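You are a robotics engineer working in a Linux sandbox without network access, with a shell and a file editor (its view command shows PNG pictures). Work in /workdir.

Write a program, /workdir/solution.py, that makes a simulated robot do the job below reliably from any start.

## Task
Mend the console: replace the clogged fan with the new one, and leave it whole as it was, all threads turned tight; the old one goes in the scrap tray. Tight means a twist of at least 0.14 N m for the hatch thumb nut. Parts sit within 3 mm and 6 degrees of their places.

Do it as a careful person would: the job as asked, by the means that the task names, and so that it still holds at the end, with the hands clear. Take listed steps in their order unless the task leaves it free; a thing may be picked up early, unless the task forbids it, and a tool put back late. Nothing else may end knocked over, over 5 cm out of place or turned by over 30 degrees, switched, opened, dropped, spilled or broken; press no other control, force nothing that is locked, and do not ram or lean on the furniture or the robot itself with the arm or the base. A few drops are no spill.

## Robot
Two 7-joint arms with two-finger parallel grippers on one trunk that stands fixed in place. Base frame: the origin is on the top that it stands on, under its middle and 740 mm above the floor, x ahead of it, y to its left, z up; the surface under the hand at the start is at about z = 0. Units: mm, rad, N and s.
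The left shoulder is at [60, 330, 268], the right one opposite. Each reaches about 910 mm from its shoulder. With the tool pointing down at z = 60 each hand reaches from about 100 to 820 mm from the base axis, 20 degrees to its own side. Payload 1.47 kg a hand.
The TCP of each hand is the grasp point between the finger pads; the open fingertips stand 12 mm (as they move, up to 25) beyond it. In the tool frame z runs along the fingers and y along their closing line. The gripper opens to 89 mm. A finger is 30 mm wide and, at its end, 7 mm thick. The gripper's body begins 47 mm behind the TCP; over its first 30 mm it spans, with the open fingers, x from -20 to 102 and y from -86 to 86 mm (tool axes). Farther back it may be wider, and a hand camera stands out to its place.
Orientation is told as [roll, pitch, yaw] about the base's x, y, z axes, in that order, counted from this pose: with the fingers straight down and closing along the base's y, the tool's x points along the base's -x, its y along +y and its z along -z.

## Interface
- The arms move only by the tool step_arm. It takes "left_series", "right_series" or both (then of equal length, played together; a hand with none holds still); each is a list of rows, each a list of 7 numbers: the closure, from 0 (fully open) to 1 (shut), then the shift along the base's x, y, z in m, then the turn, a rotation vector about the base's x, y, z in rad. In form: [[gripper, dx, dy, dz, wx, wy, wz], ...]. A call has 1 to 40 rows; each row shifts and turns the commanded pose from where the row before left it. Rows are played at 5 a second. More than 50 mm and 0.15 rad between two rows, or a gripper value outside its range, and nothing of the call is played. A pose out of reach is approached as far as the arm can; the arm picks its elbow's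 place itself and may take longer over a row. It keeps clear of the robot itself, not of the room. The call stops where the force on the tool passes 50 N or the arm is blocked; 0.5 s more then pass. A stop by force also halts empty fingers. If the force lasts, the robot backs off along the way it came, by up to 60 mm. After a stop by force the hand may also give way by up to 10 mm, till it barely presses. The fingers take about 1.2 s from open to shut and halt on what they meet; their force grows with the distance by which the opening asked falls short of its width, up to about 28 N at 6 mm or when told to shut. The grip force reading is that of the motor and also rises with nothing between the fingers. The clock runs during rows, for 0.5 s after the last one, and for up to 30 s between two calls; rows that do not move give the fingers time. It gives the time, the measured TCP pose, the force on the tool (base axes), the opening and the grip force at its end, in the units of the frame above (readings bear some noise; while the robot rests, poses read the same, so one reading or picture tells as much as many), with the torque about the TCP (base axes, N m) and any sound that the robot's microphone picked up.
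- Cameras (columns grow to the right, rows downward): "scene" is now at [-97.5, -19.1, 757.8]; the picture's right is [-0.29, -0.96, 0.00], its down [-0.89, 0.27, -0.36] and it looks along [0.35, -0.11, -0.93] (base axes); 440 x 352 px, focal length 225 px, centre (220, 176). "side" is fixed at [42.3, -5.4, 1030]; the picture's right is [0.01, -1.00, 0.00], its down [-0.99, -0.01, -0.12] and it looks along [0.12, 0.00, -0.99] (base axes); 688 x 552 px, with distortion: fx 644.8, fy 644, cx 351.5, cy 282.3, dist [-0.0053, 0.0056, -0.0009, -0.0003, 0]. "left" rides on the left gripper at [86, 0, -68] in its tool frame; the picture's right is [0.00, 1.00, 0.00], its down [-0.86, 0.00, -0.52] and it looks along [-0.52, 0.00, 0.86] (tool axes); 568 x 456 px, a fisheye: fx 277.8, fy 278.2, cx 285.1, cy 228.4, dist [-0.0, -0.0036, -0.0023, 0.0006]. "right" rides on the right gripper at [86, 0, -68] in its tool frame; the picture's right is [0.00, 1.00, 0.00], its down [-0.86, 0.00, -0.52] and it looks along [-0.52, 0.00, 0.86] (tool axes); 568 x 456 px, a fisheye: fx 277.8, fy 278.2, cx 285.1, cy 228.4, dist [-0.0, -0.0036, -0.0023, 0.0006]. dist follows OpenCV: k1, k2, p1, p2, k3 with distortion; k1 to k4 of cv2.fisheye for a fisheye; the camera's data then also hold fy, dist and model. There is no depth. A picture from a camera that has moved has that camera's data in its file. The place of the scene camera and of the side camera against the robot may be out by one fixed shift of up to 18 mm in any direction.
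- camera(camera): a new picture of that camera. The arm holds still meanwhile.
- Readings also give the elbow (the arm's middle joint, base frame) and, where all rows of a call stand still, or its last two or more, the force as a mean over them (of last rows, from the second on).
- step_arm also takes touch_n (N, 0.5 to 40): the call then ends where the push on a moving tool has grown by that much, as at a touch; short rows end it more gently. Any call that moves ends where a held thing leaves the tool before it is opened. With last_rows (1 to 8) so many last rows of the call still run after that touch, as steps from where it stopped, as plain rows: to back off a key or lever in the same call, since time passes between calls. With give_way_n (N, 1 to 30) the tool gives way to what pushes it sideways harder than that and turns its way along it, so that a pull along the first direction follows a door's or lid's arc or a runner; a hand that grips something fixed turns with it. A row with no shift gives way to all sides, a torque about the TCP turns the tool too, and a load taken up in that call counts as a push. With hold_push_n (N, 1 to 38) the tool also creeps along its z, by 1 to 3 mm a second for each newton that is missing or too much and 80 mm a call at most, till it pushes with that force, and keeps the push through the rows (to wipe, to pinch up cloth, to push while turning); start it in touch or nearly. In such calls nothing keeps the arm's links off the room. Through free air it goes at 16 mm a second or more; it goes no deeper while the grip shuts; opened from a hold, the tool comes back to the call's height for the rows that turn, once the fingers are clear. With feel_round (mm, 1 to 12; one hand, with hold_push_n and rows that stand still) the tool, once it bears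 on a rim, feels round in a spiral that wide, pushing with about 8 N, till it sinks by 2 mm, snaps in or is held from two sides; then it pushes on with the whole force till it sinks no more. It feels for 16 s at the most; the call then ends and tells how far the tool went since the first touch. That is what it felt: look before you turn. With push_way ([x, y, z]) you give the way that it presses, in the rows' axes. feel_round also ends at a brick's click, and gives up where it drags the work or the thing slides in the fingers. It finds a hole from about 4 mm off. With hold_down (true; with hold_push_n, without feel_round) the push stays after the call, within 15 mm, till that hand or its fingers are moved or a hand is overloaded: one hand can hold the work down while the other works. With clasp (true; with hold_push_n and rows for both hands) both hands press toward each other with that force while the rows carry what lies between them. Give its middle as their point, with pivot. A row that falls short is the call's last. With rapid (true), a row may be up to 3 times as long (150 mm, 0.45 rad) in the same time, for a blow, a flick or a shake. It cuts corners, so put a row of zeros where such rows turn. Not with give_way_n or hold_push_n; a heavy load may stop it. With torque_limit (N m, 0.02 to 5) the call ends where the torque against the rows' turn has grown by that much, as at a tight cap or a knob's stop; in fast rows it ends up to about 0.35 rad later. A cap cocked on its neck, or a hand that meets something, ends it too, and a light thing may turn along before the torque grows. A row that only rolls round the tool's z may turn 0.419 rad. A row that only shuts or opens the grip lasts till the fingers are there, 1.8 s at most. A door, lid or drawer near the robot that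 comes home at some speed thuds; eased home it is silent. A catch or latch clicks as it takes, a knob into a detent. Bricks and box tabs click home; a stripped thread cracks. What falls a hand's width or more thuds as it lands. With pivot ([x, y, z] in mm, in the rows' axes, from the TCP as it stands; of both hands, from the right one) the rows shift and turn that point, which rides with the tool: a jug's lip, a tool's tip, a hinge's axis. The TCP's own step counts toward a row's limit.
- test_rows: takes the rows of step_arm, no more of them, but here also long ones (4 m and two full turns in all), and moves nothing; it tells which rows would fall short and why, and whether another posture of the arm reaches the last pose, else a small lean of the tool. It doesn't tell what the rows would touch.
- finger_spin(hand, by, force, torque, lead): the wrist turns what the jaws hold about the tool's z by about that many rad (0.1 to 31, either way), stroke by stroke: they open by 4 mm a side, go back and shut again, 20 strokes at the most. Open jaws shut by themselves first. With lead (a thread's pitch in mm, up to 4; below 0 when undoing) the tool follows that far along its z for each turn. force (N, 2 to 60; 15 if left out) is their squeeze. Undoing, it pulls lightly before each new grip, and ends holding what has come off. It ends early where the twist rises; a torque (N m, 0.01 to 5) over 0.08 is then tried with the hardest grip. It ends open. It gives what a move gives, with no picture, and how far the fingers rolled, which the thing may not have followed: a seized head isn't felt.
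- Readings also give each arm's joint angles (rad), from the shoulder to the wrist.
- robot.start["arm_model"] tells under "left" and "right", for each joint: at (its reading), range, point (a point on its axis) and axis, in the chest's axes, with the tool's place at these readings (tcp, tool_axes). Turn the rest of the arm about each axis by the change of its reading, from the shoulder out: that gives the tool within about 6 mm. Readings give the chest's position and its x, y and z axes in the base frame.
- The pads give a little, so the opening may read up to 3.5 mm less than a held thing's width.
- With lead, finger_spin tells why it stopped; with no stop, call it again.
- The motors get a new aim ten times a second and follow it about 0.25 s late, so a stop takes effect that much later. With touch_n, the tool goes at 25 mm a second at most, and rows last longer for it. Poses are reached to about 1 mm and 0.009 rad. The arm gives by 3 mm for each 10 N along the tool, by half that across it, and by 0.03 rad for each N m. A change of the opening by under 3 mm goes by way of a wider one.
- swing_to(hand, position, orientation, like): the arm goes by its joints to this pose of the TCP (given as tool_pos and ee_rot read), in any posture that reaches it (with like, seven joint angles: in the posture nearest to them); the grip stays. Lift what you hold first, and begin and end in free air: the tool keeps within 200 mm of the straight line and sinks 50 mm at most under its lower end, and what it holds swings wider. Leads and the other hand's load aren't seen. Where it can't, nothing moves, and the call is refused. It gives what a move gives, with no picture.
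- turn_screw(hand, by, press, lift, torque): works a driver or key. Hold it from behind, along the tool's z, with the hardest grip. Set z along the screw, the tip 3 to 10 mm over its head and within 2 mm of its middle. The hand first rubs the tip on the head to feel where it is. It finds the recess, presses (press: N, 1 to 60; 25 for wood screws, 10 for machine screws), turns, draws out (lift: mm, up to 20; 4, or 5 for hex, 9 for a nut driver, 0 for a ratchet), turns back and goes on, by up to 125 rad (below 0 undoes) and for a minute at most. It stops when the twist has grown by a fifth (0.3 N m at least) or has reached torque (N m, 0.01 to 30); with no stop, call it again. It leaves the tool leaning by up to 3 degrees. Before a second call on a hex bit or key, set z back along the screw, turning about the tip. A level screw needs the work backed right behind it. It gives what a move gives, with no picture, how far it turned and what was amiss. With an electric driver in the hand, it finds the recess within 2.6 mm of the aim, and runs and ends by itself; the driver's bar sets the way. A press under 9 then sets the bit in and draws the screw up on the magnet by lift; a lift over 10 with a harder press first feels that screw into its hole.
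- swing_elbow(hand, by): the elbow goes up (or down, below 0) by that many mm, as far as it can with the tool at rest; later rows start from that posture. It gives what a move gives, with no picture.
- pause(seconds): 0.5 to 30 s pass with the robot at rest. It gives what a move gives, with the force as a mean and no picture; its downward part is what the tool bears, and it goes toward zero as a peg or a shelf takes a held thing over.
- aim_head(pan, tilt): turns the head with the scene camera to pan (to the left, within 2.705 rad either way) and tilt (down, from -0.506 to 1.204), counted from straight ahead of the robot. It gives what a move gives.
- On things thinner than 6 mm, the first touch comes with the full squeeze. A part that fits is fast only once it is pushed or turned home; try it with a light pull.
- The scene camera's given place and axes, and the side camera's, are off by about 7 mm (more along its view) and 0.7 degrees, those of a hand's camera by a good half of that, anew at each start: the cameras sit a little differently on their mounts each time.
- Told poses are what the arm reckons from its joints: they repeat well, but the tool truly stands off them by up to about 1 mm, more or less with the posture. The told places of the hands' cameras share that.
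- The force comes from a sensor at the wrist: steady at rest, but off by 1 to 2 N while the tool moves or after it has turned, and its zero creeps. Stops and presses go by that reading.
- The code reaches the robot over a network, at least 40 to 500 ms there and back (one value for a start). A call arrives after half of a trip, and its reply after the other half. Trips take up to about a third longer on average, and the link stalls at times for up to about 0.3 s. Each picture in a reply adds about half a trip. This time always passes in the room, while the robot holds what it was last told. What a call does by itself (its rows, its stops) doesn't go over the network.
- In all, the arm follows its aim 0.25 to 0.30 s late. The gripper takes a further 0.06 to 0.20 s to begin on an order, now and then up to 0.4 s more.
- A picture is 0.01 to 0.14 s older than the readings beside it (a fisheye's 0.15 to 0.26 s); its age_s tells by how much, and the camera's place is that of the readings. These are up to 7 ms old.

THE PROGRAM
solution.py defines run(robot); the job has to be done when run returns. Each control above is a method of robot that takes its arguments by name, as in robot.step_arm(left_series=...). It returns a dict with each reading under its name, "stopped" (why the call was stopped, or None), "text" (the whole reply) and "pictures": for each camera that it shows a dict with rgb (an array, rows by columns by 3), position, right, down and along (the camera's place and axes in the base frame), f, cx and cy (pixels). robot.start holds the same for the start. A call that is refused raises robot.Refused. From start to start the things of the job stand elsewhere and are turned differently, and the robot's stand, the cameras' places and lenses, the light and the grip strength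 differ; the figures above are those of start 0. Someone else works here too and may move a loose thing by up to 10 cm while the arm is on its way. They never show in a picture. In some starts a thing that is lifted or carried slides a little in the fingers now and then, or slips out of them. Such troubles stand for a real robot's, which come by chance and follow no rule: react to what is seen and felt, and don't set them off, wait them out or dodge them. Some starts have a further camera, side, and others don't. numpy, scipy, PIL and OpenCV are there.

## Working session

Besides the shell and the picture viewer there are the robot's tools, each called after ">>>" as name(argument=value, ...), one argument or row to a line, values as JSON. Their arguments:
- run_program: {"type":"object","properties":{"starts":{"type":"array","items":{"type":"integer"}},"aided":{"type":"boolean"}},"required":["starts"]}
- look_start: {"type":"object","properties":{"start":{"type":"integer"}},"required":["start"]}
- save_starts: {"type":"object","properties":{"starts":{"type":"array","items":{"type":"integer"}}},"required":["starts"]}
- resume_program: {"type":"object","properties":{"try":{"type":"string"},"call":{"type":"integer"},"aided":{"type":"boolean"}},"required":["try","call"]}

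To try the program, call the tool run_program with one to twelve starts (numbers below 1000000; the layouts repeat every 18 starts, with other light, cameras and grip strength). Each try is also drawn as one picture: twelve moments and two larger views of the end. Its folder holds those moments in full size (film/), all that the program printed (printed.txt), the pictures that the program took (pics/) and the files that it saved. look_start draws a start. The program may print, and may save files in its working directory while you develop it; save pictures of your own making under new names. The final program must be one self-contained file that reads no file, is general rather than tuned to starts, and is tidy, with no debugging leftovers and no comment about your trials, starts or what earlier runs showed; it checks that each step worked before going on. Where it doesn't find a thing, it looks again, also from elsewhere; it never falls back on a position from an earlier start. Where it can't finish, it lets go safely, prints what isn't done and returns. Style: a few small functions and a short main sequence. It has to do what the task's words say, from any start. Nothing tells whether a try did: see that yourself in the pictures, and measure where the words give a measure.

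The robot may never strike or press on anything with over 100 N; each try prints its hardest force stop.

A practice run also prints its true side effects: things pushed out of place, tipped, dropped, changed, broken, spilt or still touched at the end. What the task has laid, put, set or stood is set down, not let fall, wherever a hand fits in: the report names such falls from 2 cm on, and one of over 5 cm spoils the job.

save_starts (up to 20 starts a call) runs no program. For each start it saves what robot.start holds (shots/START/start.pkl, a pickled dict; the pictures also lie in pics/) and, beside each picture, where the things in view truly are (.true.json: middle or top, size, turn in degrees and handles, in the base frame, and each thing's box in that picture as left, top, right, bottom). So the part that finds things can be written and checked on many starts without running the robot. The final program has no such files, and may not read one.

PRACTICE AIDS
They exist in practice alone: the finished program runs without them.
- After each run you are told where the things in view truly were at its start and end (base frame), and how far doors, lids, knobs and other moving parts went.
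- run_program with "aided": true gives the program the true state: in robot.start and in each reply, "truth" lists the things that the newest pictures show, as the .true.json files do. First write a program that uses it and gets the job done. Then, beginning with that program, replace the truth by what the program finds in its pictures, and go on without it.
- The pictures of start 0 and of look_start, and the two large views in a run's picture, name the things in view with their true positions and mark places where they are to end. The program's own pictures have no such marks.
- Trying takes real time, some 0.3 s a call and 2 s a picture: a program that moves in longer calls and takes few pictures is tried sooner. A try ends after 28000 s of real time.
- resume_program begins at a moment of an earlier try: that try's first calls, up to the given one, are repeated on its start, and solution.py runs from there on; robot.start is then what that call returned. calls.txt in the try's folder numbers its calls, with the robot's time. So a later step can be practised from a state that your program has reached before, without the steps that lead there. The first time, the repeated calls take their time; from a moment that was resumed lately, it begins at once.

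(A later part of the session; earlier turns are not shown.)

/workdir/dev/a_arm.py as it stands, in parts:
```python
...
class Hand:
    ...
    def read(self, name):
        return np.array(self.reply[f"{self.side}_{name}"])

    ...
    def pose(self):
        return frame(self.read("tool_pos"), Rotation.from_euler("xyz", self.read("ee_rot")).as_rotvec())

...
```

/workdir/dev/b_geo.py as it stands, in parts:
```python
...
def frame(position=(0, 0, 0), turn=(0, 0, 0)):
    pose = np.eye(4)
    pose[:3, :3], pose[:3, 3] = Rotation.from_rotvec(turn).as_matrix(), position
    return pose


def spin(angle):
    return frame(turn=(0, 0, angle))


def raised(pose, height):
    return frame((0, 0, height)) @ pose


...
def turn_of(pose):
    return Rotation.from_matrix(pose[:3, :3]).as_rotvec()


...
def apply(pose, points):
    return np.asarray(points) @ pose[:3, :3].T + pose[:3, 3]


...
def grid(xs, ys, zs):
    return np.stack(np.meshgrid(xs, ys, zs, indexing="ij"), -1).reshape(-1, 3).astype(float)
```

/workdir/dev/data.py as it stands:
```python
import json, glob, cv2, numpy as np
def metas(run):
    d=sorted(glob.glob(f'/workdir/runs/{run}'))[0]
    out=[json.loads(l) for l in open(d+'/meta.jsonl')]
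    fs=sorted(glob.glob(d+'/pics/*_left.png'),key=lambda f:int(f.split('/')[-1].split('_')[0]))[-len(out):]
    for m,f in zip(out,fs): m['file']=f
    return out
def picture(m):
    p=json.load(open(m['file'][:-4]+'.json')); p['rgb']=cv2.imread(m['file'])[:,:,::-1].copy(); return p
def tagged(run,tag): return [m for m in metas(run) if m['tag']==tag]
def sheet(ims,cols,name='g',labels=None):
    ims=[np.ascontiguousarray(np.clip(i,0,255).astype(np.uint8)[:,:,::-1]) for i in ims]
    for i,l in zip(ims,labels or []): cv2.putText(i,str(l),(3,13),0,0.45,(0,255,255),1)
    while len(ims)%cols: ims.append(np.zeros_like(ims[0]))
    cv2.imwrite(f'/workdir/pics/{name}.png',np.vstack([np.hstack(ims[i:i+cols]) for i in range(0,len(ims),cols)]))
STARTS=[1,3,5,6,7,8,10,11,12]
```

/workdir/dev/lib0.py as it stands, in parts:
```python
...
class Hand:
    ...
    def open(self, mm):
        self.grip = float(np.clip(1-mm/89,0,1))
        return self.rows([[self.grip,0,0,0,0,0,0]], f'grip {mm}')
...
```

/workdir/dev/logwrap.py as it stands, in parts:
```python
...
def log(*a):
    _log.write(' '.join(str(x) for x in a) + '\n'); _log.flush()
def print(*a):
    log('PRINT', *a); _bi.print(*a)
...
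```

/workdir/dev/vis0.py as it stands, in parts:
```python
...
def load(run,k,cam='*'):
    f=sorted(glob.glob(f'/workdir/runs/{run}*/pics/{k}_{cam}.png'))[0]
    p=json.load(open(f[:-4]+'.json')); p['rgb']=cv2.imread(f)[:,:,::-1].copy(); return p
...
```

```bash
cd /workdir/dev; cp b_vis.py b_vis_old.py; cp b_mod.py b_mod_old.py
cat > b_mod.py <<'E'
# ---------------------------------------------------------------- the things

EDGE = np.dtype([("at", float, 3), ("along", float, 3), ("out", float, 3), ("colour", float, 3), ("side", float)])
# The step in log colour that is expected from an outline's inside to its outside.
ANY, DARK, LIGHT = (0, 0, 0), (0.33, 0.33, 0.33), (-0.33, -0.33, -0.33)
WARM, COOL, GREY = (-0.6, 0, 0.6), (0.6, 0, -0.6), (0, 0, -1)
RED, GREEN, BLUE = (-0.7, 0.7, 0), (0.6, -1, 0.2), (1, 0, -0.3)
NEAR, FAR = 1, -1  # an edge that counts only while its side faces the camera, or faces away
QUARTER, ROUND = np.pi / 2, np.pi / 6


@dataclass(eq=False)
class Thing:
    name: str
    edges: np.ndarray
    blocks: list             # its shape from above: (half sizes, centre, height), later ones in place of earlier ones
    period: float            # the turn after which it looks the same
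    width: float = 0         # between the fingers, which close along its y
    grip_height: float = 0   # of the TCP over its underside
    support: "Thing" = None  # what it belongs on,
    seat: np.ndarray = None  # its place there,
    lead_in: float = 0       # and how far over that place it meets its pins or studs
    pose: np.ndarray = None  # where it was last seen or put
    tight: bool = False

    @property
    def home(self):
        return self.support.pose @ self.seat

    @property
    def is_nut(self):
        return self.period == ROUND

    def footprint(self, margin):
        return grid(*(np.linspace(-h - margin, h + margin, int(h + margin) // 5 + 3) for h in self.blocks[0][0]), [0])

    def turns(self):
        """The turns about its axis that leave it looking the same."""
        return [spin(angle) for angle in np.arange(0, 6.28, self.period)]


def outline(points, outwards, z, colour, side):
    return np.array([((x, y, z), (-b, a, 0), (a, b, 0), colour, side) for (x, y), (a, b) in zip(points, outwards)], EDGE)


def ring(radius, z, colour, centre=(0, 0), count=24, side=0):
    outwards = np.array([(np.cos(a), np.sin(a)) for a in np.arange(count) * 2 * np.pi / count])
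    return outline(centre + radius * outwards, outwards, z, colour, side)


def rectangle(half, z, colour, centre=(0, 0), step=4, corner=3, side=0):
    points, outwards = [], []
    for out in np.array([(1, 0), (-1, 0), (0, 1), (0, -1)]):
        span = np.abs(out[::-1]) @ half - corner
        for s in np.linspace(-span, span, int(2 * span / step) + 1) if span > 0 else ():
            points.append(centre + out * half + s * out[::-1])
            outwards.append(out)
    return outline(points, outwards, z, colour, side)


def silhouette(half, height, colour, **spacing):
    return np.r_[rectangle(half, height, colour, side=FAR, **spacing), rectangle(half, 0, colour, side=NEAR, **spacing)]


def corner_holes(z):
    return np.concatenate([ring(1.8, z, DARK, (x, y), 4) for x in (-20, 20) for y in (-20, 20)])


def block(half_x, half_y, height, x=0, y=0):
    return (half_x, half_y), (x, y), height


def make_board():
    return Thing("board", rectangle((120, 380), 6, WARM, step=12), [block(120, 380, 6)], np.pi)


def make_tray():
    return Thing("scrap tray", silhouette((55, 65), 28, RED, step=8, corner=10), [block(55, 65, 28), block(49, 59, 4)], np.pi)


def make_console():
    """Its origin lies under the middle of the fan well."""
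    well, button = rectangle((57.5, 64), 68, DARK, step=6), ring(7.8, 68, WARM, (-60, -130))
    vents = [rectangle((1, 25), 68, DARK, (x, -115), 14) for x in (-30, 0, 30, 60)]
    edges = np.concatenate([well, button, rectangle((84.6, 129.5), 68, ANY, (0, -30), 10, 18, FAR), *vents])
    studs = [block(6, 6, 82, 0, y) for y in (-75, 75)]
    return Thing("console", edges, [block(85, 130, 68, 0, -30), block(57.5, 64, 16), block(25, 25, 28),
                                    block(10, 10, 76, -60, -130), *studs], 2 * np.pi)


def make_hatch(console):
    slots = [rectangle((1, 16), 3, DARK, (x, y), 8) for x in range(-50, 51, 25) for y in (-38, 38)]
    return Thing("hatch", np.concatenate([rectangle((88, 66), 3, GREY, step=5, corner=4), *slots]),
                 [block(88, 66, 3), block(34, 14, 19)], np.pi, 28, 29.5, console, frame((0, 0, 68), (0, 0, QUARTER)), 14)


def make_nut(hatch, x):
    edges = np.r_[ring(2.6, 17, DARK, count=12), ring(10.6, 17, ANY)]
    return Thing("thumb nut", edges, [block(11, 11, 17)], ROUND, 22, 26.5, hatch, frame((x, 0, 3)), 11)


def make_filter(console):
    panes = [rectangle((9.8, 9.8), 12, BLUE, (x, y), 4, 2) for x in (-11.1, 11.1) for y in (-11.1, 11.1)]
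    return Thing("dust filter", np.concatenate(panes), [block(25, 25, 12)], QUARTER, 50, 28.1, console, frame((0, 0, 55)), 5)


def make_duct(console):
    bore = np.r_[ring(22.4, 12, COOL, side=NEAR), ring(22.3, 12, DARK, side=FAR)]
    return Thing("air duct", np.r_[silhouette((28.3, 28.3), 16, WARM), bore, corner_holes(12)],
                 [block(28.6, 28.6, 16), block(26, 26, 12)], QUARTER, 57.2, 23.6, console, frame((0, 0, 43)), 11)


def make_fans(console):
    clogged = np.r_[rectangle((25, 25), 15, ANY), ring(23.2, 15, DARK), ring(10, 15, LIGHT), corner_holes(15)]
    new = np.r_[silhouette((25, 25), 15, DARK), ring(8.1, 15, GREEN, count=32), corner_holes(15)]
    return [Thing(name, edges, [block(25, 25, 15)], QUARTER, 50, 24.6, console, frame((0, 0, 28)), 26)
            for name, edges in (("clogged fan", clogged), ("new fan", new))]


def finger_outline(opening, side):
    """Points on one finger and its linkage, in the hand's frame: z up, the camera toward -x."""
    tip = 30 - 55 * np.sqrt(1 - ((opening / 2 - 9) / 55) ** 2)
    section = [(0, tip), (7, tip), (12, tip + 8), (13, 30), (26, 42), (38, 52), (0, 52)]
    return np.array([(x, side * (opening / 2 + y), z) for y, z in section for x in (-15, -5, 5, 15)])


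E
cat > b_vis.py <<'E'
# ---------------------------------------------------------------- seeing

# How far a fit may move a pose: along and about its x, y and z.
FREE = np.array([20, 20, 20, 0.5, 0.5, 0.5])
UPRIGHT = np.array([20, 20, 2, 0.005, 0.005, 0.5])
RESTING = np.array([20, 20, 0.05, 0.001, 0.001, 0.5])


class View:
    """A picture of the hand's fisheye camera, and where it was taken from."""

    def __init__(self, picture, hand_pose, mount):
        self.hand_pose, self.pose, self.lens = hand_pose, hand_pose @ mount, picture
        self.rgb = np.asarray(picture["rgb"], np.float32)
        self.clear = np.zeros(self.rgb.shape[:2], np.uint8)
        cv2.circle(self.clear[8:-8, 8:-8], (int(picture["cx"]) - 8, int(picture["cy"]) - 8), int(picture["f"]), 1, -1)

    def project(self, points):
        x, y, z = np.moveaxis(apply(inv(self.pose), points), -1, 0)
        radius = np.hypot(x, y) + 1e-9
        angle = np.arctan2(radius, z)
        scale = angle * np.polyval([*self.lens["dist"][::-1], 1], angle ** 2) / radius
        return np.stack([self.lens["f"] * scale * x + self.lens["cx"], self.lens["fy"] * scale * y + self.lens["cy"]], -1)

    def sample(self, pixels):
        return cv2.remap(self.rgb, pixels.astype(np.float32), None, cv2.INTER_CUBIC, borderMode=cv2.BORDER_REPLICATE).clip(0)

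    def hide(self, points):
        """Leave out what lies behind the body that these points span."""
        cv2.fillConvexPoly(self.clear, cv2.convexHull(self.project(points).astype(np.int32)), 0)

    def shows(self, pixels):
        column, row = np.moveaxis(pixels.astype(int).clip(0, np.array(self.clear.shape[::-1]) - 1), -1, 0)
        return self.clear[row, column] > 0


def contrast(step, colour):
    """How strongly a step in log colour is of the expected kind; of any kind where colour is ANY."""
    return np.where(np.any(colour, -1), (step * colour).sum(-1), 0.4 * norm(step, axis=-1))


def adjust(misfits, pose, leeway, softness, start=np.zeros(6)):
    """The step from pose, within leeway, that makes misfits(pose) least, with little weight on stray edges."""
    def residuals(x):
        errors = misfits(pose @ frame(x[:3], x[3:]))
        return np.r_[np.sign(errors) * np.sqrt(np.log1p((errors / softness) ** 2)), x / leeway]
    return start + least_squares(lambda x: residuals(start + x), np.zeros(6), x_scale=FREE / 20, max_nfev=12).x


class Sighting:
    """A thing's edges fitted to one view. The score is the share of those in sight that bear the pose out."""

    def __init__(self, view, edges, guess, leeway):
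        towards = apply(inv(guess), view.pose[:3, 3]) - edges["at"]
        facing = edges[edges["side"] * (towards * edges["out"]).sum(1) >= 0]
        self.edges = facing[view.shows(view.project(apply(guess, facing["at"])))]
        self.view, self.pose, self.score, step = view, guess, 0.0, np.zeros(6)
        if len(self.edges) < max(12, len(facing) / 5):
            return
        for reach in (4, 2, 1, 1):
            self.trace(reach)
            step = adjust(self.misfits, guess, leeway, 0.25 + reach / 4, step)
            self.pose = guess @ frame(step[:3], step[3:])
        self.score = self.rate(self.pose)

    def trace(self, reach):
        """Seek each edge in the picture, within reach (px) of where the pose puts it."""
        edges, view = self.edges, self.view
        pixel, ahead, outside = (view.project(apply(self.pose, edges["at"] + 0.2 * way)) for way in (0, edges["along"], edges["out"]))
        along = (ahead - pixel) / norm(ahead - pixel, axis=1, keepdims=True)
        self.normal = along[:, ::-1] * (1, -1)
        self.normal *= np.sign(((outside - pixel) * self.normal).sum(1, keepdims=True))
        offsets = np.arange(-reach - 1.5, reach + 1.6, 0.5)
        rungs = pixel[:, None] + offsets[:, None] * self.normal[:, None]
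        profile = np.mean([view.sample(rungs + shift * along[:, None]) for shift in (-1, 0, 1)], 0)
        outer, inner = profile[:, 4:] + profile[:, 3:-1], profile[:, 1:-3] + profile[:, :-4]
        level = (outer + inner).mean(1, keepdims=True) / 2 + 16
        gain = contrast((outer - inner) / level, edges["colour"][:, None])
        peaks = (gain[:, 1:-1] >= gain[:, :-2]) & (gain[:, 1:-1] > gain[:, 2:])
        rating = np.where(peaks, gain[:, 1:-1] / (1 + (offsets[3:-3] / (reach + 1)) ** 2), 0)
        best = rating.argmax(1)
        before, peak, after = (gain[np.arange(len(edges)), best + k] for k in range(3))
        offset = offsets[3:-3][best] + 0.25 * (before - after) / np.minimum(before - 2 * peak + after, -1e-6)
        self.strength = np.clip(peak / 0.12 - 0.2, 0, 1) * (rating.max(1) > 0)
        self.pixel = pixel + np.where(self.strength > 0, offset, 0)[:, None] * self.normal

    def misfits(self, pose):
        offsets = self.view.project(apply(pose, self.edges["at"])) - self.pixel
        return (offsets * self.normal).sum(1) * np.sqrt(self.strength)

    def rate(self, pose):
        return float(np.mean(self.strength * (np.abs(self.misfits(pose)) < 0.8)))


def scan(view, edges, near, distance, angle, cell, count):
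    """The poses within distance and angle of near, in its own plane, where the top edges match best."""
    top = edges["at"][:, 2].max()
    edges = edges[edges["at"][:, 2] > top - 4.5]
    radius = norm(edges["at"][:, :2], axis=1).max()
    rim, span = int(radius / cell) + 1, 2 * int(distance / cell) + 1
    axis = (np.arange(span + 2 * rim) - span // 2 - rim) * cell
    pixels = view.project(apply(near, grid(axis, axis, [top]))).reshape(len(axis), -1, 2)
    image = cv2.GaussianBlur(np.log(view.sample(pixels) + 16), (0, 0), 0.9)
    dx, dy = np.gradient(image, axis=(0, 1)) * view.shows(pixels)[..., None]

    @cache
    def response(colour, sector):
        cos, sin = np.cos(sector * np.pi / 12), np.sin(sector * np.pi / 12)
        across, along = (contrast(slope, np.array(colour)) for slope in (cos * dx + sin * dy, cos * dy - sin * dx))
        return ((across - np.abs(along) / 2) / (np.abs(across) + np.abs(along) + 0.03)).astype(np.float32)

    best, best_turn = np.full((span, span), -np.inf), np.zeros((span, span))
    for turn in np.linspace(-angle, angle, 2 * int(np.ceil(angle * radius / cell / 1.5)) + 1):
        cells = np.rint(apply(spin(turn), edges["at"])[:, :2] / cell).astype(int) + rim
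        sectors = np.rint((np.arctan2(edges["out"][:, 1], edges["out"][:, 0]) + turn) * 12 / np.pi).astype(int) % 24
        total = np.zeros((span, span), np.float32)
        for (i, j), sector, colour in zip(cells.tolist(), sectors.tolist(), edges["colour"].tolist()):
            total += response(tuple(colour), sector)[i:i + span, j:j + span]
        best_turn[total > best], best = turn, np.maximum(total, best)
    peaks = sorted(np.argwhere(best == cv2.dilate(best, np.ones((7, 7)))).tolist(), key=lambda peak: -best[tuple(peak)])
    return [near @ frame((axis[i + rim], axis[j + rim], 0), (0, 0, best_turn[i, j])) for i, j in peaks[:count]]


def sight_near(view, thing, near, leeway, distance=12):
    """The best sighting of a thing close to that pose."""
    guesses = scan(view, thing.edges, near, distance, 0.1, 1, 2)
    return max((Sighting(view, thing.edges, guess, leeway) for guess in guesses), key=lambda found: found.score)


def calibrate(sightings, pose, mount):
    """How the camera truly sits on the hand, from sightings of one level thing at a known height."""
    def misfits(x):
        for found in sightings:
            found.view.pose = found.view.hand_pose @ mount @ frame(x[:3], x[3:6])
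        return np.concatenate([found.misfits(pose @ frame((x[6], x[7], 0), (0, 0, x[8]))) for found in sightings])
    x = least_squares(misfits, np.zeros(9), loss="soft_l1", x_scale="jac").x
    return mount @ frame(x[:3], x[3:6]), np.median(np.abs(misfits(x)))


E
cat > base.py <<'E'
import sys,time,pickle,os,collections; sys.path.insert(0,'/workdir/dev')
from data import *
for f in ('b_geo','b_mod','b_vis'): exec(open(f'/workdir/dev/{f}.py').read())
np.set_printoptions(precision=2,suppress=True,linewidth=200)
_c=make_console(); _h=make_hatch(_c); _o,_n=make_fans(_c)
K=dict(console=_c,hatch=_h,nut=make_nut(_h,75),filter=make_filter(_c),duct=make_duct(_c),old=_o,new=_n,tray=make_tray(),board=make_board())
NAMES={'nut':'hatch thumb nut','hatch':'service hatch','filter':'dust filter','duct':'orange air duct','new':'new fan','old':'clogged fan'}
def tool(m): st=m['state']; return frame(st['left_tool_pos'],Rotation.from_euler('xyz',st['left_ee_rot']).as_rotvec())
def well(s):
    t=[t for t in metas(f'017_start{s}')[1]['truth'] if t['name']=='service hatch'][0]; return frame((*t['centre'][:2],6))
def told(m):
    p=picture(m); return inv(tool(m))@frame(p['position'],Rotation.from_matrix(np.array([p['right'],p['down'],p['along']]).T).as_rotvec())
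CAL=pickle.load(open('/workdir/dev/cal.pkl','rb')) if os.path.exists('/workdir/dev/cal.pkl') else {}
def view(s,m,mount=None):
    v=View(picture(m),tool(m),CAL[s] if mount is None else mount)
    for side in (-1,1): v.hide(apply(v.hand_pose,finger_outline(m['state']['left_width'],side)))
    return v
def topview(v,pose,half,res,z=0):
    xs=np.arange(half[0],-half[0]-1e-6,-res); ys=np.arange(half[1],-half[1]-1e-6,-res)
    return v.sample(v.project(apply(pose,grid(xs,ys,[z]))).reshape(len(xs),len(ys),2))
def overlay(f,h=110,k=2,z=8):
    v=f.view; pose=f.pose; rgb=v.rgb.copy(); rgb[v.clear==0]=rgb[v.clear==0]*.7+(0,0,40)
    if h is None: c=np.array([0,0]); im=rgb; h=0
    else:
        c=v.project(apply(pose,[0,0,z])).astype(int); im=cv2.copyMakeBorder(rgb,h,h,h,h,0)[c[1]:c[1]+2*h,c[0]:c[0]+2*h]
        if im.shape[:2]!=(2*h,2*h): return np.zeros((int(2*h*k),int(2*h*k),3))
    im=cv2.resize(255*(im/255)**0.7,None,fx=k,fy=k,interpolation=cv2.INTER_CUBIC)
    if f.score:
        ok=f.strength*(np.abs(f.misfits(pose))<.8)
        for p,o in zip((v.project(apply(pose,f.edges['at']))-c+h+.5)*k-.5,ok): cv2.circle(im,tuple(np.rint(p).astype(int).tolist()),1,(255*(1-o),255*o,0),-1)
    return im
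def tpose(k,t):
    z=t['centre'][2]-max(b[2] for b in K[k].blocks)/2
    for lv in (0,6,10,34,49,61,74,77):
        if abs(z-lv)<=1.01: z=lv
    return frame((t['centre'][0],t['centre'][1],z),(0,0,np.radians(t['yaw'])))
def cases(k,prefix,starts=STARTS):
    for s in starts:
        for m in metas(f'017_start{s}'):
            if m['tag'].startswith(prefix):
                c=[t for t in m['truth'] if t['name']==NAMES[k]]
                if not c: continue
                t=min(c,key=lambda t:norm(np.array(t['centre'][:2])-tool(m)[:2,3]))
                if norm(np.array(t['centre'][:2])-tool(m)[:2,3])<40: yield s,m,t
E
cat > t4.py <<'E'
from base import *
for s in (1,2,3,4,5,6,7,8,10,11,12,13):
    ms=metas(f'017_start{s}'); W=well(s)@K['hatch'].seat
    cal=[m for m in ms if m['tag']=='calib'][:3]+[m for m in ms if m['tag']=='survey'][:2]
    NOM=told(cal[1]); t0=time.time()
    S=[sight_near(view(s,m,NOM),K['hatch'],W,FREE) for m in cal]
    mount,res=calibrate(S,W,NOM); CAL[s]=mount
    D=inv(NOM)@mount; P=sight_near(view(s,cal[0]),K['hatch'],W,RESTING).pose
    print(s,np.array([f.score for f in S]),'mount',D[:3,3],1000*turn_of(D),'hatch',P[:2,3]-W[:2,3],'res %.2f'%res,'%.1fs'%(time.time()-t0))
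pickle.dump(CAL,open('/workdir/dev/cal.pkl','wb'))
E
python3 t4.py
cat > t10.py <<'E'
from base import *
GRIP=np.array([5,.3,.05,.005,.005,.01]); SLID=np.array([8,.3,8,.01,.3,.01])
ims=[];L=[]
for s in STARTS+[2,4,13]:
  cur=None
  for m in metas(f'017_start{s}'):
    tag=m['tag']
    if not tag.startswith(('lifted','before put','over seat','high')): continue
    k=[k for k in ('nut','hatch','filter','duct','old','new','fan') if k in tag][0]
    if k=='fan': k=cur
    cur=k; th=K[k]
    if abs(m['state']['left_width']-th.width)>4: continue
    v=view(s,m); g=raised(np.eye(4),-th.grip_height); g=v.hand_pose@g
    a=sight_near(v,th,g,GRIP,6); b=Sighting(v,th.edges,a.pose,SLID)
    A=inv(g)@a.pose; B=inv(g)@b.pose
    bad=a.score<.6 or abs(A[0,3])>1.5
    print('*' if bad else ' ',s,tag,k,'A',A[:3,3],'%.2f'%a.score,'B',B[:3,3],'%.3f %.2f'%(turn_of(B)[1],b.score))
    if bad: ims.append(overlay(a,100,1)); L.append(f'{s} {tag} {a.score:.2f}')
sheet(ims[:30],6,labels=L)
E
python3 t10.py > /tmp/o.txt; grep -c . /tmp/o.txt; grep '^\*' /tmp/o.txt | head -50; grep '^  10 ' /tmp/o.txt
```

```text
1 [0.96 0.98 0.97 0.98 0.98] mount [-0.35  3.6  -0.93] [ 1.69  1.51 -3.1 ] hatch [0.01 0.47] res 0.16 0.6s
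2 [0.97 0.98 0.99 0.99 0.98] mount [-3.12 -0.14 -1.18] [ 7.   -6.78  2.89] hatch [-1.04 -0.55] res 0.18 0.6s
3 [0.96 0.98 0.98 0.98 0.98] mount [-0.79 -4.18 -3.9 ] [-4.99  4.21  1.44] hatch [-0.02  0.08] res 0.17 0.5s
4 [0.97 0.98 0.98 0.99 0.98] mount [2.56 1.93 4.57] [-1.19  0.97 -0.69] hatch [-0.84  0.23] res 0.16 0.5s
5 [0.96 0.98 0.98 0.98 0.98] mount [-1.48  0.3   1.43] [-2.02  2.4  -0.08] hatch [-0.02  0.47] res 0.14 0.5s
6 [0.97 0.98 0.97 0.98 0.98] mount [-1.32 -2.34 -0.3 ] [-1.26 -1.3   0.7 ] hatch [-0.53  0.66] res 0.16 0.5s
7 [0.96 0.98 0.98 0.95 0.98] mount [-0.14 -1.44 -1.02] [ 1.09  4.   -2.17] hatch [-0.2   0.07] res 0.16 0.6s
8 [0.96 0.98 0.98 0.98 0.98] mount [-3.49 -0.   -0.77] [-0.31  1.96 -0.2 ] hatch [0.14 0.12] res 0.13 0.5s
10 [0.96 0.98 0.97 0.98 0.98] mount [ 1.41 -1.22  1.78] [4.78 1.19 0.42] hatch [-0.01  0.1 ] res 0.16 0.6s
11 [0.96 0.98 0.99 0.98 0.98] mount [-4.53 -1.6  -5.75] [-7.94  3.86  2.15] hatch [ 0.76 -0.11] res 0.15 0.6s
12 [0.96 0.98 0.98 0.98 0.98] mount [1.95 1.33 3.5 ] [-2.31  3.3   8.23] hatch [-0.29 -0.25] res 0.14 0.5s
13 [0.97 0.98 0.97 0.98 0.98] mount [-1.16 -2.08  1.36] [-1.43  8.87 -3.71] hatch [-0.4  -0.28] res 0.15 0.6s
195
* 1 lifted nut nut A [4.27 4.24 0.  ] 0.41 B [ 6.26  4.52 -1.05] -0.051 0.49
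* 1 before put nut nut A [-6.58  0.01 -0.  ] 0.32 B [-2.42 -0.19 -6.95] 0.058 0.79
* 1 lifted nut nut A [-1.73 -0.16 -0.01] 0.57 B [ 2.15 -0.19 -3.81] 0.010 1.00
* 1 before put nut nut A [-1.88 -0.21  0.  ] 0.59 B [ 0.37 -0.24 -2.66] 0.047 0.76
* 1 lifted duct duct A [0.11 0.18 0.01] 0.49 B [0.2  0.2  0.36] -0.002 0.59
* 1 lifted duct duct A [-2.49  0.57  0.01] 0.25 B [ 0.53 -0.15 -0.76] -0.009 0.80
* 1 over seat duct duct A [-2.35  0.44 -0.01] 0.37 B [-0.53  0.3  -0.87] 0.026 0.50
* 1 lifted nut nut A [-5.26 -0.19 -0.  ] 0.69 B [ 0.78 -0.2  -6.88] 0.053 0.93
* 1 over seat nut nut A [-5.29 -0.23  0.  ] 0.75 B [ 1.39 -0.19 -7.18] 0.032 0.93
* 1 lifted nut nut A [-1.95 -0.12 -0.  ] 0.61 B [ 2.05 -0.15 -3.6 ] 0.029 0.94
* 3 before put nut nut A [ 0.25 -0.1  -0.  ] 0.56 B [ 2.66 -0.05 -2.49] 0.030 0.77
* 3 lifted nut nut A [-2.46 -0.94 -0.  ] 0.56 B [ 2.33 -0.34 -4.32] 0.010 1.00
* 3 before put nut nut A [-3.07 -0.22 -0.  ] 0.55 B [ 2.24 -0.13 -4.49] 0.026 0.87
* 3 before put hatch hatch A [ 2.23  3.19 -0.01] 0.28 B [ 3.57  2.55 -2.32] 0.021 0.46
* 3 lifted duct duct A [-1.54 -0.89 -0.01] 0.35 B [-0.66 -0.52 -0.18] 0.026 0.60
* 3 before put duct duct A [-5.72 -2.8  -0.01] 0.30 B [-7.21 -2.77  0.44] 0.069 0.38
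* 3 lifted duct duct A [-5.74  1.79 -0.  ] 0.36 B [-8.24  1.93  0.79] 0.064 0.37
* 3 over seat duct duct A [-5.9  -1.23  0.01] 0.39 B [-8.16 -1.23  1.01] 0.080 0.43
* 3 lifted hatch hatch A [0.57 3.43 0.01] 0.40 B [0.49 3.6  1.37] -0.002 0.41
* 3 lifted nut nut A [-1.85  0.01 -0.  ] 0.62 B [ 1.37  0.   -2.84] 0.044 0.84
* 3 over seat nut nut A [-1.27  0.02 -0.01] 0.46 B [ 3.58 -0.01 -4.36] 0.013 1.00
* 5 lifted nut nut A [ 2.39 -1.93 -0.  ] 0.37 B [-0.72 -1.53  1.75] 0.055 0.36
* 5 before put nut nut A [-7.25 -0.32  0.  ] 0.31 B [-3.89 -0.08 -5.99] 0.071 0.96
* 5 lifted nut nut A [-3.33 -0.15  0.  ] 0.63 B [ 1.99  0.   -5.3 ] 0.027 1.00
* 5 before put nut nut A [-3.36 -0.12  0.  ] 0.61 B [ 2.15 -0.03 -5.61] 0.038 0.94
* 5 lifted duct duct A [ 0.57  0.22 -0.  ] 0.49 B [-0.83  0.35  1.08] 0.023 0.57
* 5 before put duct duct A [-4.18 -2.21  0.  ] 0.35 B [-7.48 -2.75  2.04] 0.072 0.38
* 5 before put old fan old A [-0.84 -0.09 -0.01] 0.36 B [ 0.95  0.03 -3.02] 0.020 0.79
* 5 lifted duct duct A [-5.46 -2.47  0.01] 0.34 B [-6.61 -2.68  0.01] 0.039 0.32
* 5 over seat duct duct A [-4.85 -1.23 -0.  ] 0.48 B [-7.01 -1.49  0.83] 0.072 0.37
* 5 lifted nut nut A [-6.95 -0.14 -0.  ] 0.70 B [-4.35 -0.11 -3.85] 0.089 0.75
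* 5 over seat nut nut A [-6.74 -0.16 -0.  ] 0.75 B [-1.16  0.   -6.53] 0.065 0.95
* 5 lifted nut nut A [-3.26 -0.04  0.  ] 0.62 B [ 2.59  0.02 -5.72] 0.029 0.81
* 5 over seat nut nut A [-3.24 -0.07  0.  ] 0.62 B [ 2.81  0.06 -5.81] 0.017 1.00
* 6 lifted nut nut A [-6.23 -0.34 -0.  ] 0.76 B [ 1.04 -0.28 -7.36] 0.035 0.87
* 6 before put nut nut A [-6.3  -0.48 -0.  ] 0.72 B [-0.44 -0.38 -6.23] 0.052 0.91
* 6 lifted nut nut A [-6.29 -0.29  0.  ] 0.64 B [ 0.56 -0.26 -6.87] 0.033 1.00
* 6 before put nut nut A [-6.28 -0.26 -0.  ] 0.66 B [-0.75 -0.25 -6.02] 0.061 0.88
* 6 before put filter filter A [-3.14 -0.07 -0.02] 0.66 B [-0.4  -0.25 -2.54] -0.006 1.00
* 6 lifted duct duct A [-1.78 -1.04  0.01] 0.33 B [-1.49 -0.51  0.41] 0.027 0.58
* 6 over seat fan old A [-3.23 -0.78 -0.01] 0.53 B [ 0.19 -0.32 -2.52] 0.003 0.74
* 6 lifted duct duct A [-2.21  0.86 -0.  ] 0.24 B [ 0.25 -0.09 -0.2 ] -0.012 0.78
* 6 over seat duct duct A [-2.18 -1.14 -0.  ] 0.33 B [-0.13 -1.15 -0.9 ] 0.027 0.47
* 6 lifted hatch hatch A [ 0.7   1.09 -0.07] 0.47 B [ 0.81  0.23 -1.26] 0.002 0.71
* 6 lifted nut nut A [-5.98 -0.48  0.  ] 0.74 B [-0.78 -0.39 -5.79] 0.067 0.94
* 6 over seat nut nut A [-5.98 -0.28 -0.  ] 0.76 B [-0.19 -0.3  -6.25] 0.056 0.86
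* 6 lifted nut nut A [-7.09 -0.27 -0.  ] 0.62 B [-1.52 -0.24 -6.29] 0.066 0.95
* 6 over seat nut nut A [ 4.69  2.26 -0.  ] 0.32 B [5.87 2.62 0.96] -0.130 0.33
* 7 lifted nut nut A [-7.87  1.22 -0.  ] 0.30 B [ 2.56  0.3  -9.68] -0.017 0.92
* 7 before put nut nut A [-6.32  0.01 -0.  ] 0.33 B [ 1.03  0.05 -8.94] 0.025 0.97
  10 lifted nut nut A [-0.54 -0.05 -0.01] 0.69 B [-1.77 -0.03  0.2 ] 0.059 0.92
  10 lifted hatch hatch A [-0.59 -0.89  0.07] 0.77 B [-0.66 -0.76  0.59] 0.001 0.85
  10 lifted filter filter A [ 0.07 -0.07 -0.01] 1.00 B [ 0.36 -0.09 -0.26] -0.002 1.00
  10 before put filter filter A [ 0.09 -0.12 -0.  ] 1.00 B [ 0.14 -0.12 -0.04] -0.001 0.98
  10 lifted old fan old A [ 1.39 -0.05  0.02] 0.75 B [ 0.76 -0.07  0.55] -0.004 0.72
  10 high old fan old A [ 1.22 -0.06  0.01] 0.68 B [ 0.89 -0.05  0.29] -0.002 0.68
  10 before put old fan old A [ 1.44 -0.08  0.03] 0.76 B [ 0.77 -0.09  0.6 ] -0.005 0.78
  10 lifted new fan new A [-0.91 -0.05 -0.04] 0.94 B [-0.17 -0.06 -0.77] 0.006 0.89
  10 over seat fan new A [-0.68  0.01 -0.01] 0.64 B [-0.32 -0.08 -0.39] 0.001 0.63
  10 over seat nut nut A [-0.67 -0.01 -0.01] 0.67 B [ 1.01 -0.14 -1.92] 0.029 0.99
  10 over seat nut nut A [-1.34 -0.06 -0.01] 0.67 B [ 0.34 -0.13 -1.87] 0.029 1.00
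```

```bash
cd /workdir/dev; cat > t11.py <<'E'
from base import *
GRIP=np.array([5,.3,.05,.005,.005,.01]); SLID=np.array([8,.3,8,.01,.3,.01])
ims=[];L=[]
for s,tag,k in ((1,'lifted duct','duct'),(3,'before put duct','duct'),(5,'over seat duct','duct'),(3,'lifted hatch','hatch'),(6,'over seat hatch','hatch'),(10,'over seat nut','nut')):
    m=tagged(f'017_start{s}',tag)[0]; th=K[k]
    v=view(s,m); g=v.hand_pose@raised(np.eye(4),-th.grip_height)
    a=Sighting(v,th.edges,g,SLID); A=inv(g)@a.pose; print(A[:3,3],turn_of(A),a.score)
    ims.append(overlay(a,100,2) if k!='hatch' else overlay(a,200,1)); L.append(f'{s} {tag} {a.score:.2f}')
sheet(ims,3,labels=L)
E
python3 t11.py; grep -E 'hatch|filter|old|new' /tmp/o.txt | cut -c1-130 | awk '{$1=$1};1' | head -120 | grep '^\*'
```

```text
[-1.93 -0.11  1.5 ] [-0.    0.05 -0.  ] 0.4984421564667072
[ 1.57 -0.27 -2.36] [-0.   -0.09 -0.  ] 0.47912418875946766
[-0.6  -0.05 -0.15] [ 0.   -0.06 -0.  ] 0.3604040587266816
[ 0.37 -0.36 -0.57] [-0.   -0.01  0.  ] 0.7112377567886912
[ 0.65 -0.02 -1.09] [0.01 0.   0.  ] 0.928
[ 1.93 -0.15 -2.62] [-0.    0.02  0.  ] 0.9874262102303051
* 3 before put hatch hatch A [ 2.23 3.19 -0.01] 0.28 B [ 3.57 2.55 -2.32] 0.021 0.46
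* 3 lifted hatch hatch A [0.57 3.43 0.01] 0.40 B [0.49 3.6 1.37] -0.002 0.41
* 5 before put old fan old A [-0.84 -0.09 -0.01] 0.36 B [ 0.95 0.03 -3.02] 0.020 0.79
* 6 before put filter filter A [-3.14 -0.07 -0.02] 0.66 B [-0.4 -0.25 -2.54] -0.006 1.00
* 6 over seat fan old A [-3.23 -0.78 -0.01] 0.53 B [ 0.19 -0.32 -2.52] 0.003 0.74
* 6 lifted hatch hatch A [ 0.7 1.09 -0.07] 0.47 B [ 0.81 0.23 -1.26] 0.002 0.71
* 10 before put hatch hatch A [ 0.15 -5.97 0.02] 0.33 B [ 0.19 -6.7 0.94] -0.006 0.43
* 10 lifted hatch hatch A [-0.4 -5.93 0.02] 0.28 B [-0.36 -6.57 0.84] 0.002 0.32
* 10 over seat hatch hatch A [-0.5 -5.88 0.02] 0.57 B [-0.5 -5.51 0. ] 0.001 0.59
```

View /workdir/pics/g.png

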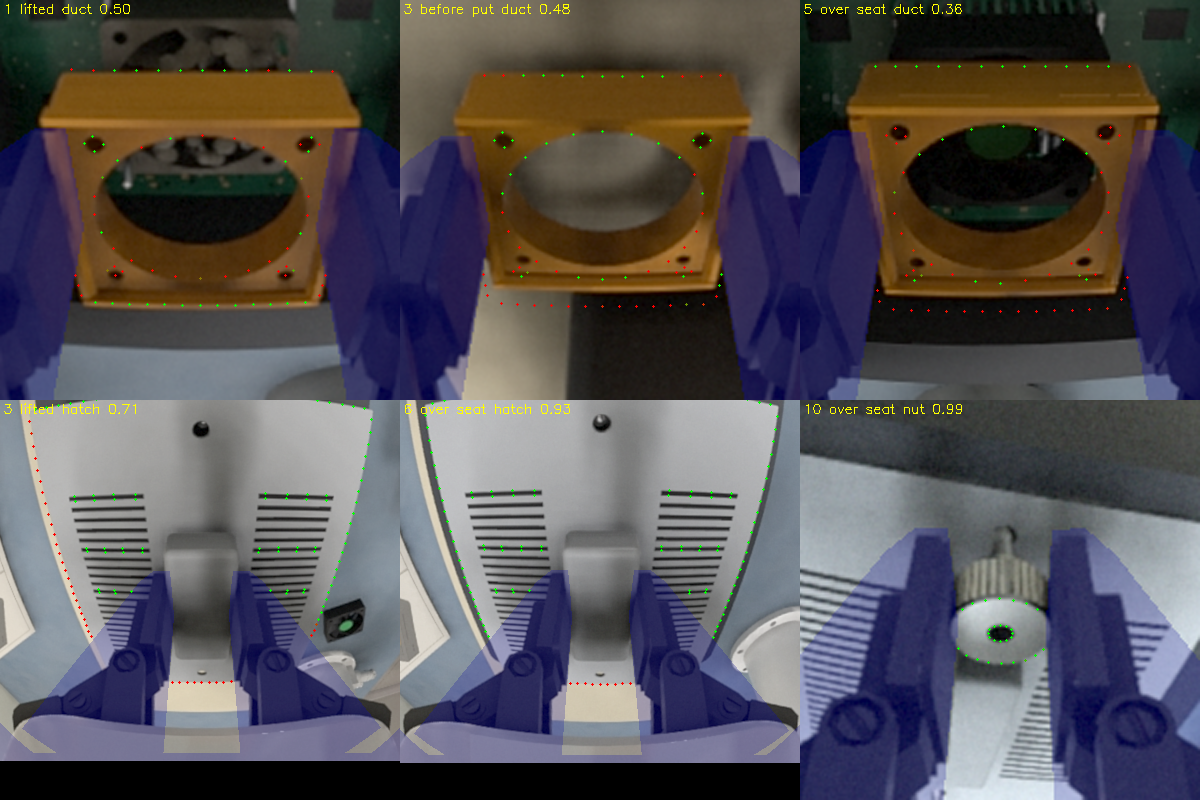

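```bash
cd /workdir/dev; cat > t12.py <<'E'
from base import *
def duct(p):
    top,base,floor,bore,hz,hole=p
    return np.r_[rectangle((top,top),hz,WARM,side=FAR,corner=top-24), rectangle((base,base),0,WARM,side=NEAR,corner=base-22), ring(bore,floor,COOL,side=NEAR), ring(bore,floor,DARK,side=FAR),corner_holes(floor)]
def run(k,make,p0,tags,iters=3):
    p=np.array(p0,float); data=[]
    for tag in tags:
        for s,m,t in cases(k,tag,[1,7,8,10,11,12]):
            if t['tilt']==0: data.append([view(s,m),tpose(k,t)])
    for it in range(iters):
        E=make(p); S=[]
        for d in data:
            f=max((Sighting(d[0],E,d[1]@frame((dx,dy,0)),RESTING) for dx,dy in ((0,0),(1.5,1.5),(-1.5,-1.5))),key=lambda f:f.score); d[1]=f.pose
            if f.score>.3:
                f.trace(2); f.idx=[int(np.argmin(norm(E['at']-e['at'],axis=1)+norm(E['colour']-e['colour'],axis=1))) for e in f.edges]; S.append(f)
        print(it,p,np.round([f.score for f in S],2))
        def res(x):
            E=make(x[:len(p)]); out=[]
            for f,y in zip(S,x[len(p):].reshape(-1,3)):
                f.edges=E[f.idx]; out.append(f.misfits(f.pose@frame((y[0],y[1],0),(0,0,y[2]))))
            return np.concatenate(out)
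        p=least_squares(res,np.r_[p,np.zeros(3*len(S))],loss='cauchy',f_scale=.7,max_nfev=6).x[:len(p)]
    print(p)
run('duct',duct,(28.3,27.5,12,22.3,16,1.8),('hover duct','gripped duct'))
E
time python3 t12.py
```

```text
0 [28.3 27.5 12.  22.3 16.   1.8] [0.5  0.73 0.56 0.8  0.55 0.82 0.57 0.78 0.53 0.73 0.57 0.78 0.57 0.6  0.78 0.65 0.59 0.55 0.54 0.59 0.56 0.57 0.44 0.57]
1 [  28.49   27.97   12.22   22.32   14.82 -146.85] [0.52 0.93 0.66 0.97 0.57 0.97 0.64 0.84 0.66 0.87 0.62 0.87 0.7  0.8  0.73 0.86 0.77 0.87 0.74 0.88 0.78 0.87 0.8  0.85]
2 [  28.51   28.12   12.18   22.32   14.46 -301.86] [0.56 0.93 0.73 0.99 0.68 0.97 0.66 0.93 0.71 0.93 0.6  0.84 0.77 0.8  0.77 0.85 0.77 0.87 0.76 0.87 0.8  0.9  0.89 0.81]Traceback (most recent call last):
  File "/workdir/dev/t12.py", line 24, in <module>
    run('duct',duct,(28.3,27.5,12,22.3,16,1.8),('hover duct','gripped duct'))
    ~~~^^^^^^^^^^^^^^^^^^^^^^^^^^^^^^^^^^^^^^^^^^^^^^^^^^^^^^^^^^^^^^^^^^^^^^
  File "/workdir/dev/t12.py", line 22, in run
    p=least_squares(res,np.r_[p,np.zeros(3*len(S))],loss='cauchy',f_scale=.7,max_nfev=6).x[:len(p)]
      ~~~~~~~~~~~~~^^^^^^^^^^^^^^^^^^^^^^^^^^^^^^^^^^^^^^^^^^^^^^^^^^^^^^^^^^^^^^^^^^^^^
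    return func(*args, **kwargs)
    result = trf(vector_fun.fun, vector_fun.jac, x0, f0, J0, lb, ub, ftol, xtol,
                 gtol, max_nfev, x_scale, loss_function, tr_solver,
                 tr_options.copy(), verbose, callback=callback_wrapped)
    return trf_no_bounds(
        fun, jac, x0, f0, J0, ftol, xtol, gtol, max_nfev, x_scale,
        loss_function, tr_solver, tr_options, verbose, callback=callback)
    f_new = fun(x_new)
    self._update_fun()
    ~~~~~~~~~~~~~~~~^^
    self.f = self.fun_wrapped(xp_copy(self.x))
             ~~~~~~~~~~~~~~~~^^^^^^^^^^^^^^^^^
    return np.atleast_1d(self.fun(x))
                         ~~~~~~~~^^^
    return self.f(x, *self.args, **self.kwargs)
           ~~~~~~^^^^^^^^^^^^^^^^^^^^^^^^^^^^^^
  File "/workdir/dev/t12.py", line 20, in res
    f.edges=E[f.idx]; out.append(f.misfits(f.pose@frame((y[0],y[1],0),(0,0,y[2]))))
            ~^^^^^^^
IndexError: index 160 is out of bounds for axis 0 with size 160

real	0m10.773s
user	0m11.958s
sys	0m0.181s
```

```bash
cd /workdir/dev; python3 - <<'E'
s=open('b_mod.py').read()
s=s.replace('''    bore = np.r_[ring(22.4, 12, COOL, side=NEAR), ring(22.3, 12, DARK, side=FAR)]
    return Thing("air duct", np.r_[silhouette((28.3, 28.3), 16, WARM), bore, corner_holes(12)],''','''    bore = np.r_[ring(22.3, 12.2, COOL, side=NEAR), ring(22.3, 12.2, DARK, side=FAR)]
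    return Thing("air duct", np.r_[silhouette((28.4, 28.4), 14.5, WARM), bore, corner_holes(12.2)],''')
s=s.replace("rectangle((88, 66), 3, GREY, step=5, corner=4)","rectangle((88, 66), 3, ANY, step=5, corner=4)").replace("WARM, COOL, GREY = (-0.6, 0, 0.6), (0.6, 0, -0.6), (0, 0, -1)","WARM, COOL = (-0.6, 0, 0.6), (0.6, 0, -0.6)")
open('b_mod.py','w').write(s)
s=open('t12.py').read()
s=s[:s.index("run('duct'")]
s+='''
run('filter',lambda p:np.concatenate([rectangle((p[0],p[0]),p[1],BLUE,(x*p[2],y*p[2]),4,p[0]-7) for x in (-1,1) for y in (-1,1)]),(9.8,12,11.1),('hover filter','gripped filter'),2)
run('new',lambda p:np.r_[rectangle((p[0],p[0]),p[1],DARK,side=FAR,corner=p[0]-21),rectangle((p[2],p[2]),0,DARK,side=NEAR,corner=p[2]-21),ring(p[3],p[4],GREEN),corner_holes(15)],(25,15,25,8.1,15),('hover new','gripped new'),2)
run('old',lambda p:np.r_[rectangle((p[0],p[0]),p[1],ANY,corner=p[0]-21),ring(p[2],p[1],DARK),ring(p[3],p[4],LIGHT),corner_holes(15)],(25,15,23.2,10,15),('hover old','gripped old'),2)
run('hatch',lambda p:np.concatenate([rectangle((p[0],p[1]),p[2],ANY,step=9,corner=6)]+[rectangle((p[4],16),p[3],DARK,(x,y),8) for x in range(-50,51,25) for y in (-38,38)]),(88,66,3,3,1),('hover hatch','gripped hatch'),2)
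'''
open('t12.py','w').write(s)
E
python3 t12.py 2>&1 | tail -20
cat > t11.py <<'E'
from base import *
ims=[];L=[]
for s,tag,k in ((1,'hover duct','duct'),(7,'hover duct','duct'),(8,'gripped duct','duct')):
    m=tagged(f'017_start{s}',tag)[0]; th=K[k]
    v=view(s,m); a=sight_near(v,th,well(s)@th.seat,RESTING); A=inv(well(s)@th.seat)@a.pose; print(A[:3,3],turn_of(A),a.score)
    ims.append(overlay(a,*((100,2) if 'grip' in tag else (67,3)))[:400,:400]); L.append(f'{s} {tag} {a.score:.2f}')
sheet(ims,3,labels=L)
E
python3 t11.py
```

```text
0 [ 9.8 12.  11.1] [1.   1.   1.   1.   1.   1.   1.   1.   1.   1.   1.   1.   0.98 1.   0.97 1.   1.   1.   0.94 1.   0.98 0.97 0.95 0.96]
1 [ 9.79 12.54 10.94] [1.   1.   1.   1.   1.   1.   1.   1.   1.   1.   1.   1.   1.   0.96 0.97 1.   0.98 1.   1.   1.   1.   1.   1.   1.  ]
[ 9.79 12.53 10.94]
0 [25.  15.  25.   8.1 15. ] [0.98 0.93 0.87 0.9  0.86 0.87]
1 [24.88 14.9  24.89  8.24 14.66] [1.   0.89 0.96 0.94 0.86 0.94]
[24.87 14.91 24.9   8.26 14.51]
0 [25.  15.  23.2 10.  15. ] [0.89 0.86 0.88 0.89 0.89 0.93 0.8  0.74 0.77 0.76 0.82 0.86]
1 [25.13 15.08 23.34 10.06 14.5 ] [0.91 0.86 0.9  0.91 0.9  0.94 0.91 0.88 0.85 0.87 0.86 0.9 ]
[25.13 15.07 23.35 10.06 14.48]
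0 [88. 66.  3.  3.  1.] [1.   0.68 1.   0.77 1.   0.68 1.   0.7  1.   0.8  1.   0.79 1.   0.66 0.9  0.77 1.   0.65 1.   0.66 1.   0.75 1.   0.75]
1 [87.95 65.77  3.08  2.95  0.92] [1.   0.69 1.   0.78 1.   0.69 1.   0.71 1.   0.81 1.   0.79 1.   0.68 1.   0.78 1.   0.66 1.   0.67 1.   0.75 1.   0.76]
[87.96 65.77  3.06  2.95  0.92]
[-0.09  0.67 -0.02] [-0.   -0.    0.01] 0.5645171784633851
[-0.26  0.23 -0.02] [ 0.   -0.    0.01] 0.7170863447062995
[-0.58  0.05 -0.02] [-0. -0.  0.] 0.750308783423819
```

View /workdir/pics/g.png

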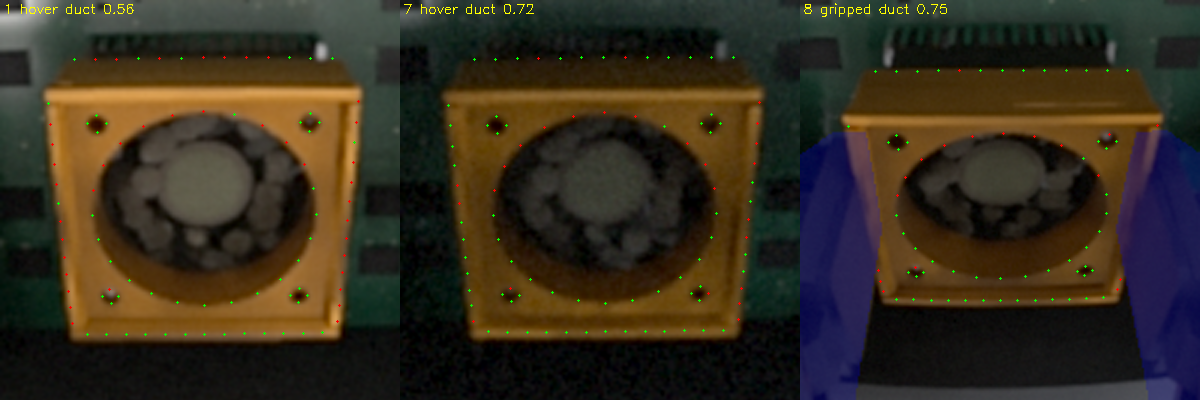

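```bash
cd /workdir/dev; cat > t13.py <<'E'
exec(open('t12.py').read().split("\nrun('filter'")[0])
run('duct',lambda p:np.r_[rectangle((p[0],p[0]),p[1],ANY,side=FAR,corner=p[0]-24), rectangle((p[2],p[2]),0,ANY,side=NEAR,corner=p[2]-22), ring(p[3],p[4],ANY),corner_holes(p[4])],(28.6,16,27.5,22.3,12),('hover duct','gripped duct'),3)
E
python3 t13.py
```

```text
0 [28.6 16.  27.5 22.3 12. ] [0.84 0.76 0.9  0.76 0.86 0.78 0.86 0.8  0.85 0.82 0.88 0.83 0.84 0.71 0.8  0.75 0.88 0.7  0.84 0.77 0.84 0.77 0.84 0.73]
1 [28.53 15.7  28.42 22.36 12.  ] [0.97 0.88 0.93 0.88 0.93 0.89 0.98 0.93 0.96 0.96 0.98 0.99 0.97 0.95 0.93 0.91 0.83 0.93 0.9  0.96 0.96 0.98 0.9  0.88]
2 [28.51 15.77 28.49 22.33 12.1 ] [0.97 0.89 0.94 0.88 0.98 0.89 0.99 0.92 0.98 0.96 0.98 0.99 0.96 0.95 0.95 0.88 0.97 0.91 0.94 0.93 0.97 0.95 0.97 0.91]
[28.51 15.76 28.49 22.33 12.09]
```

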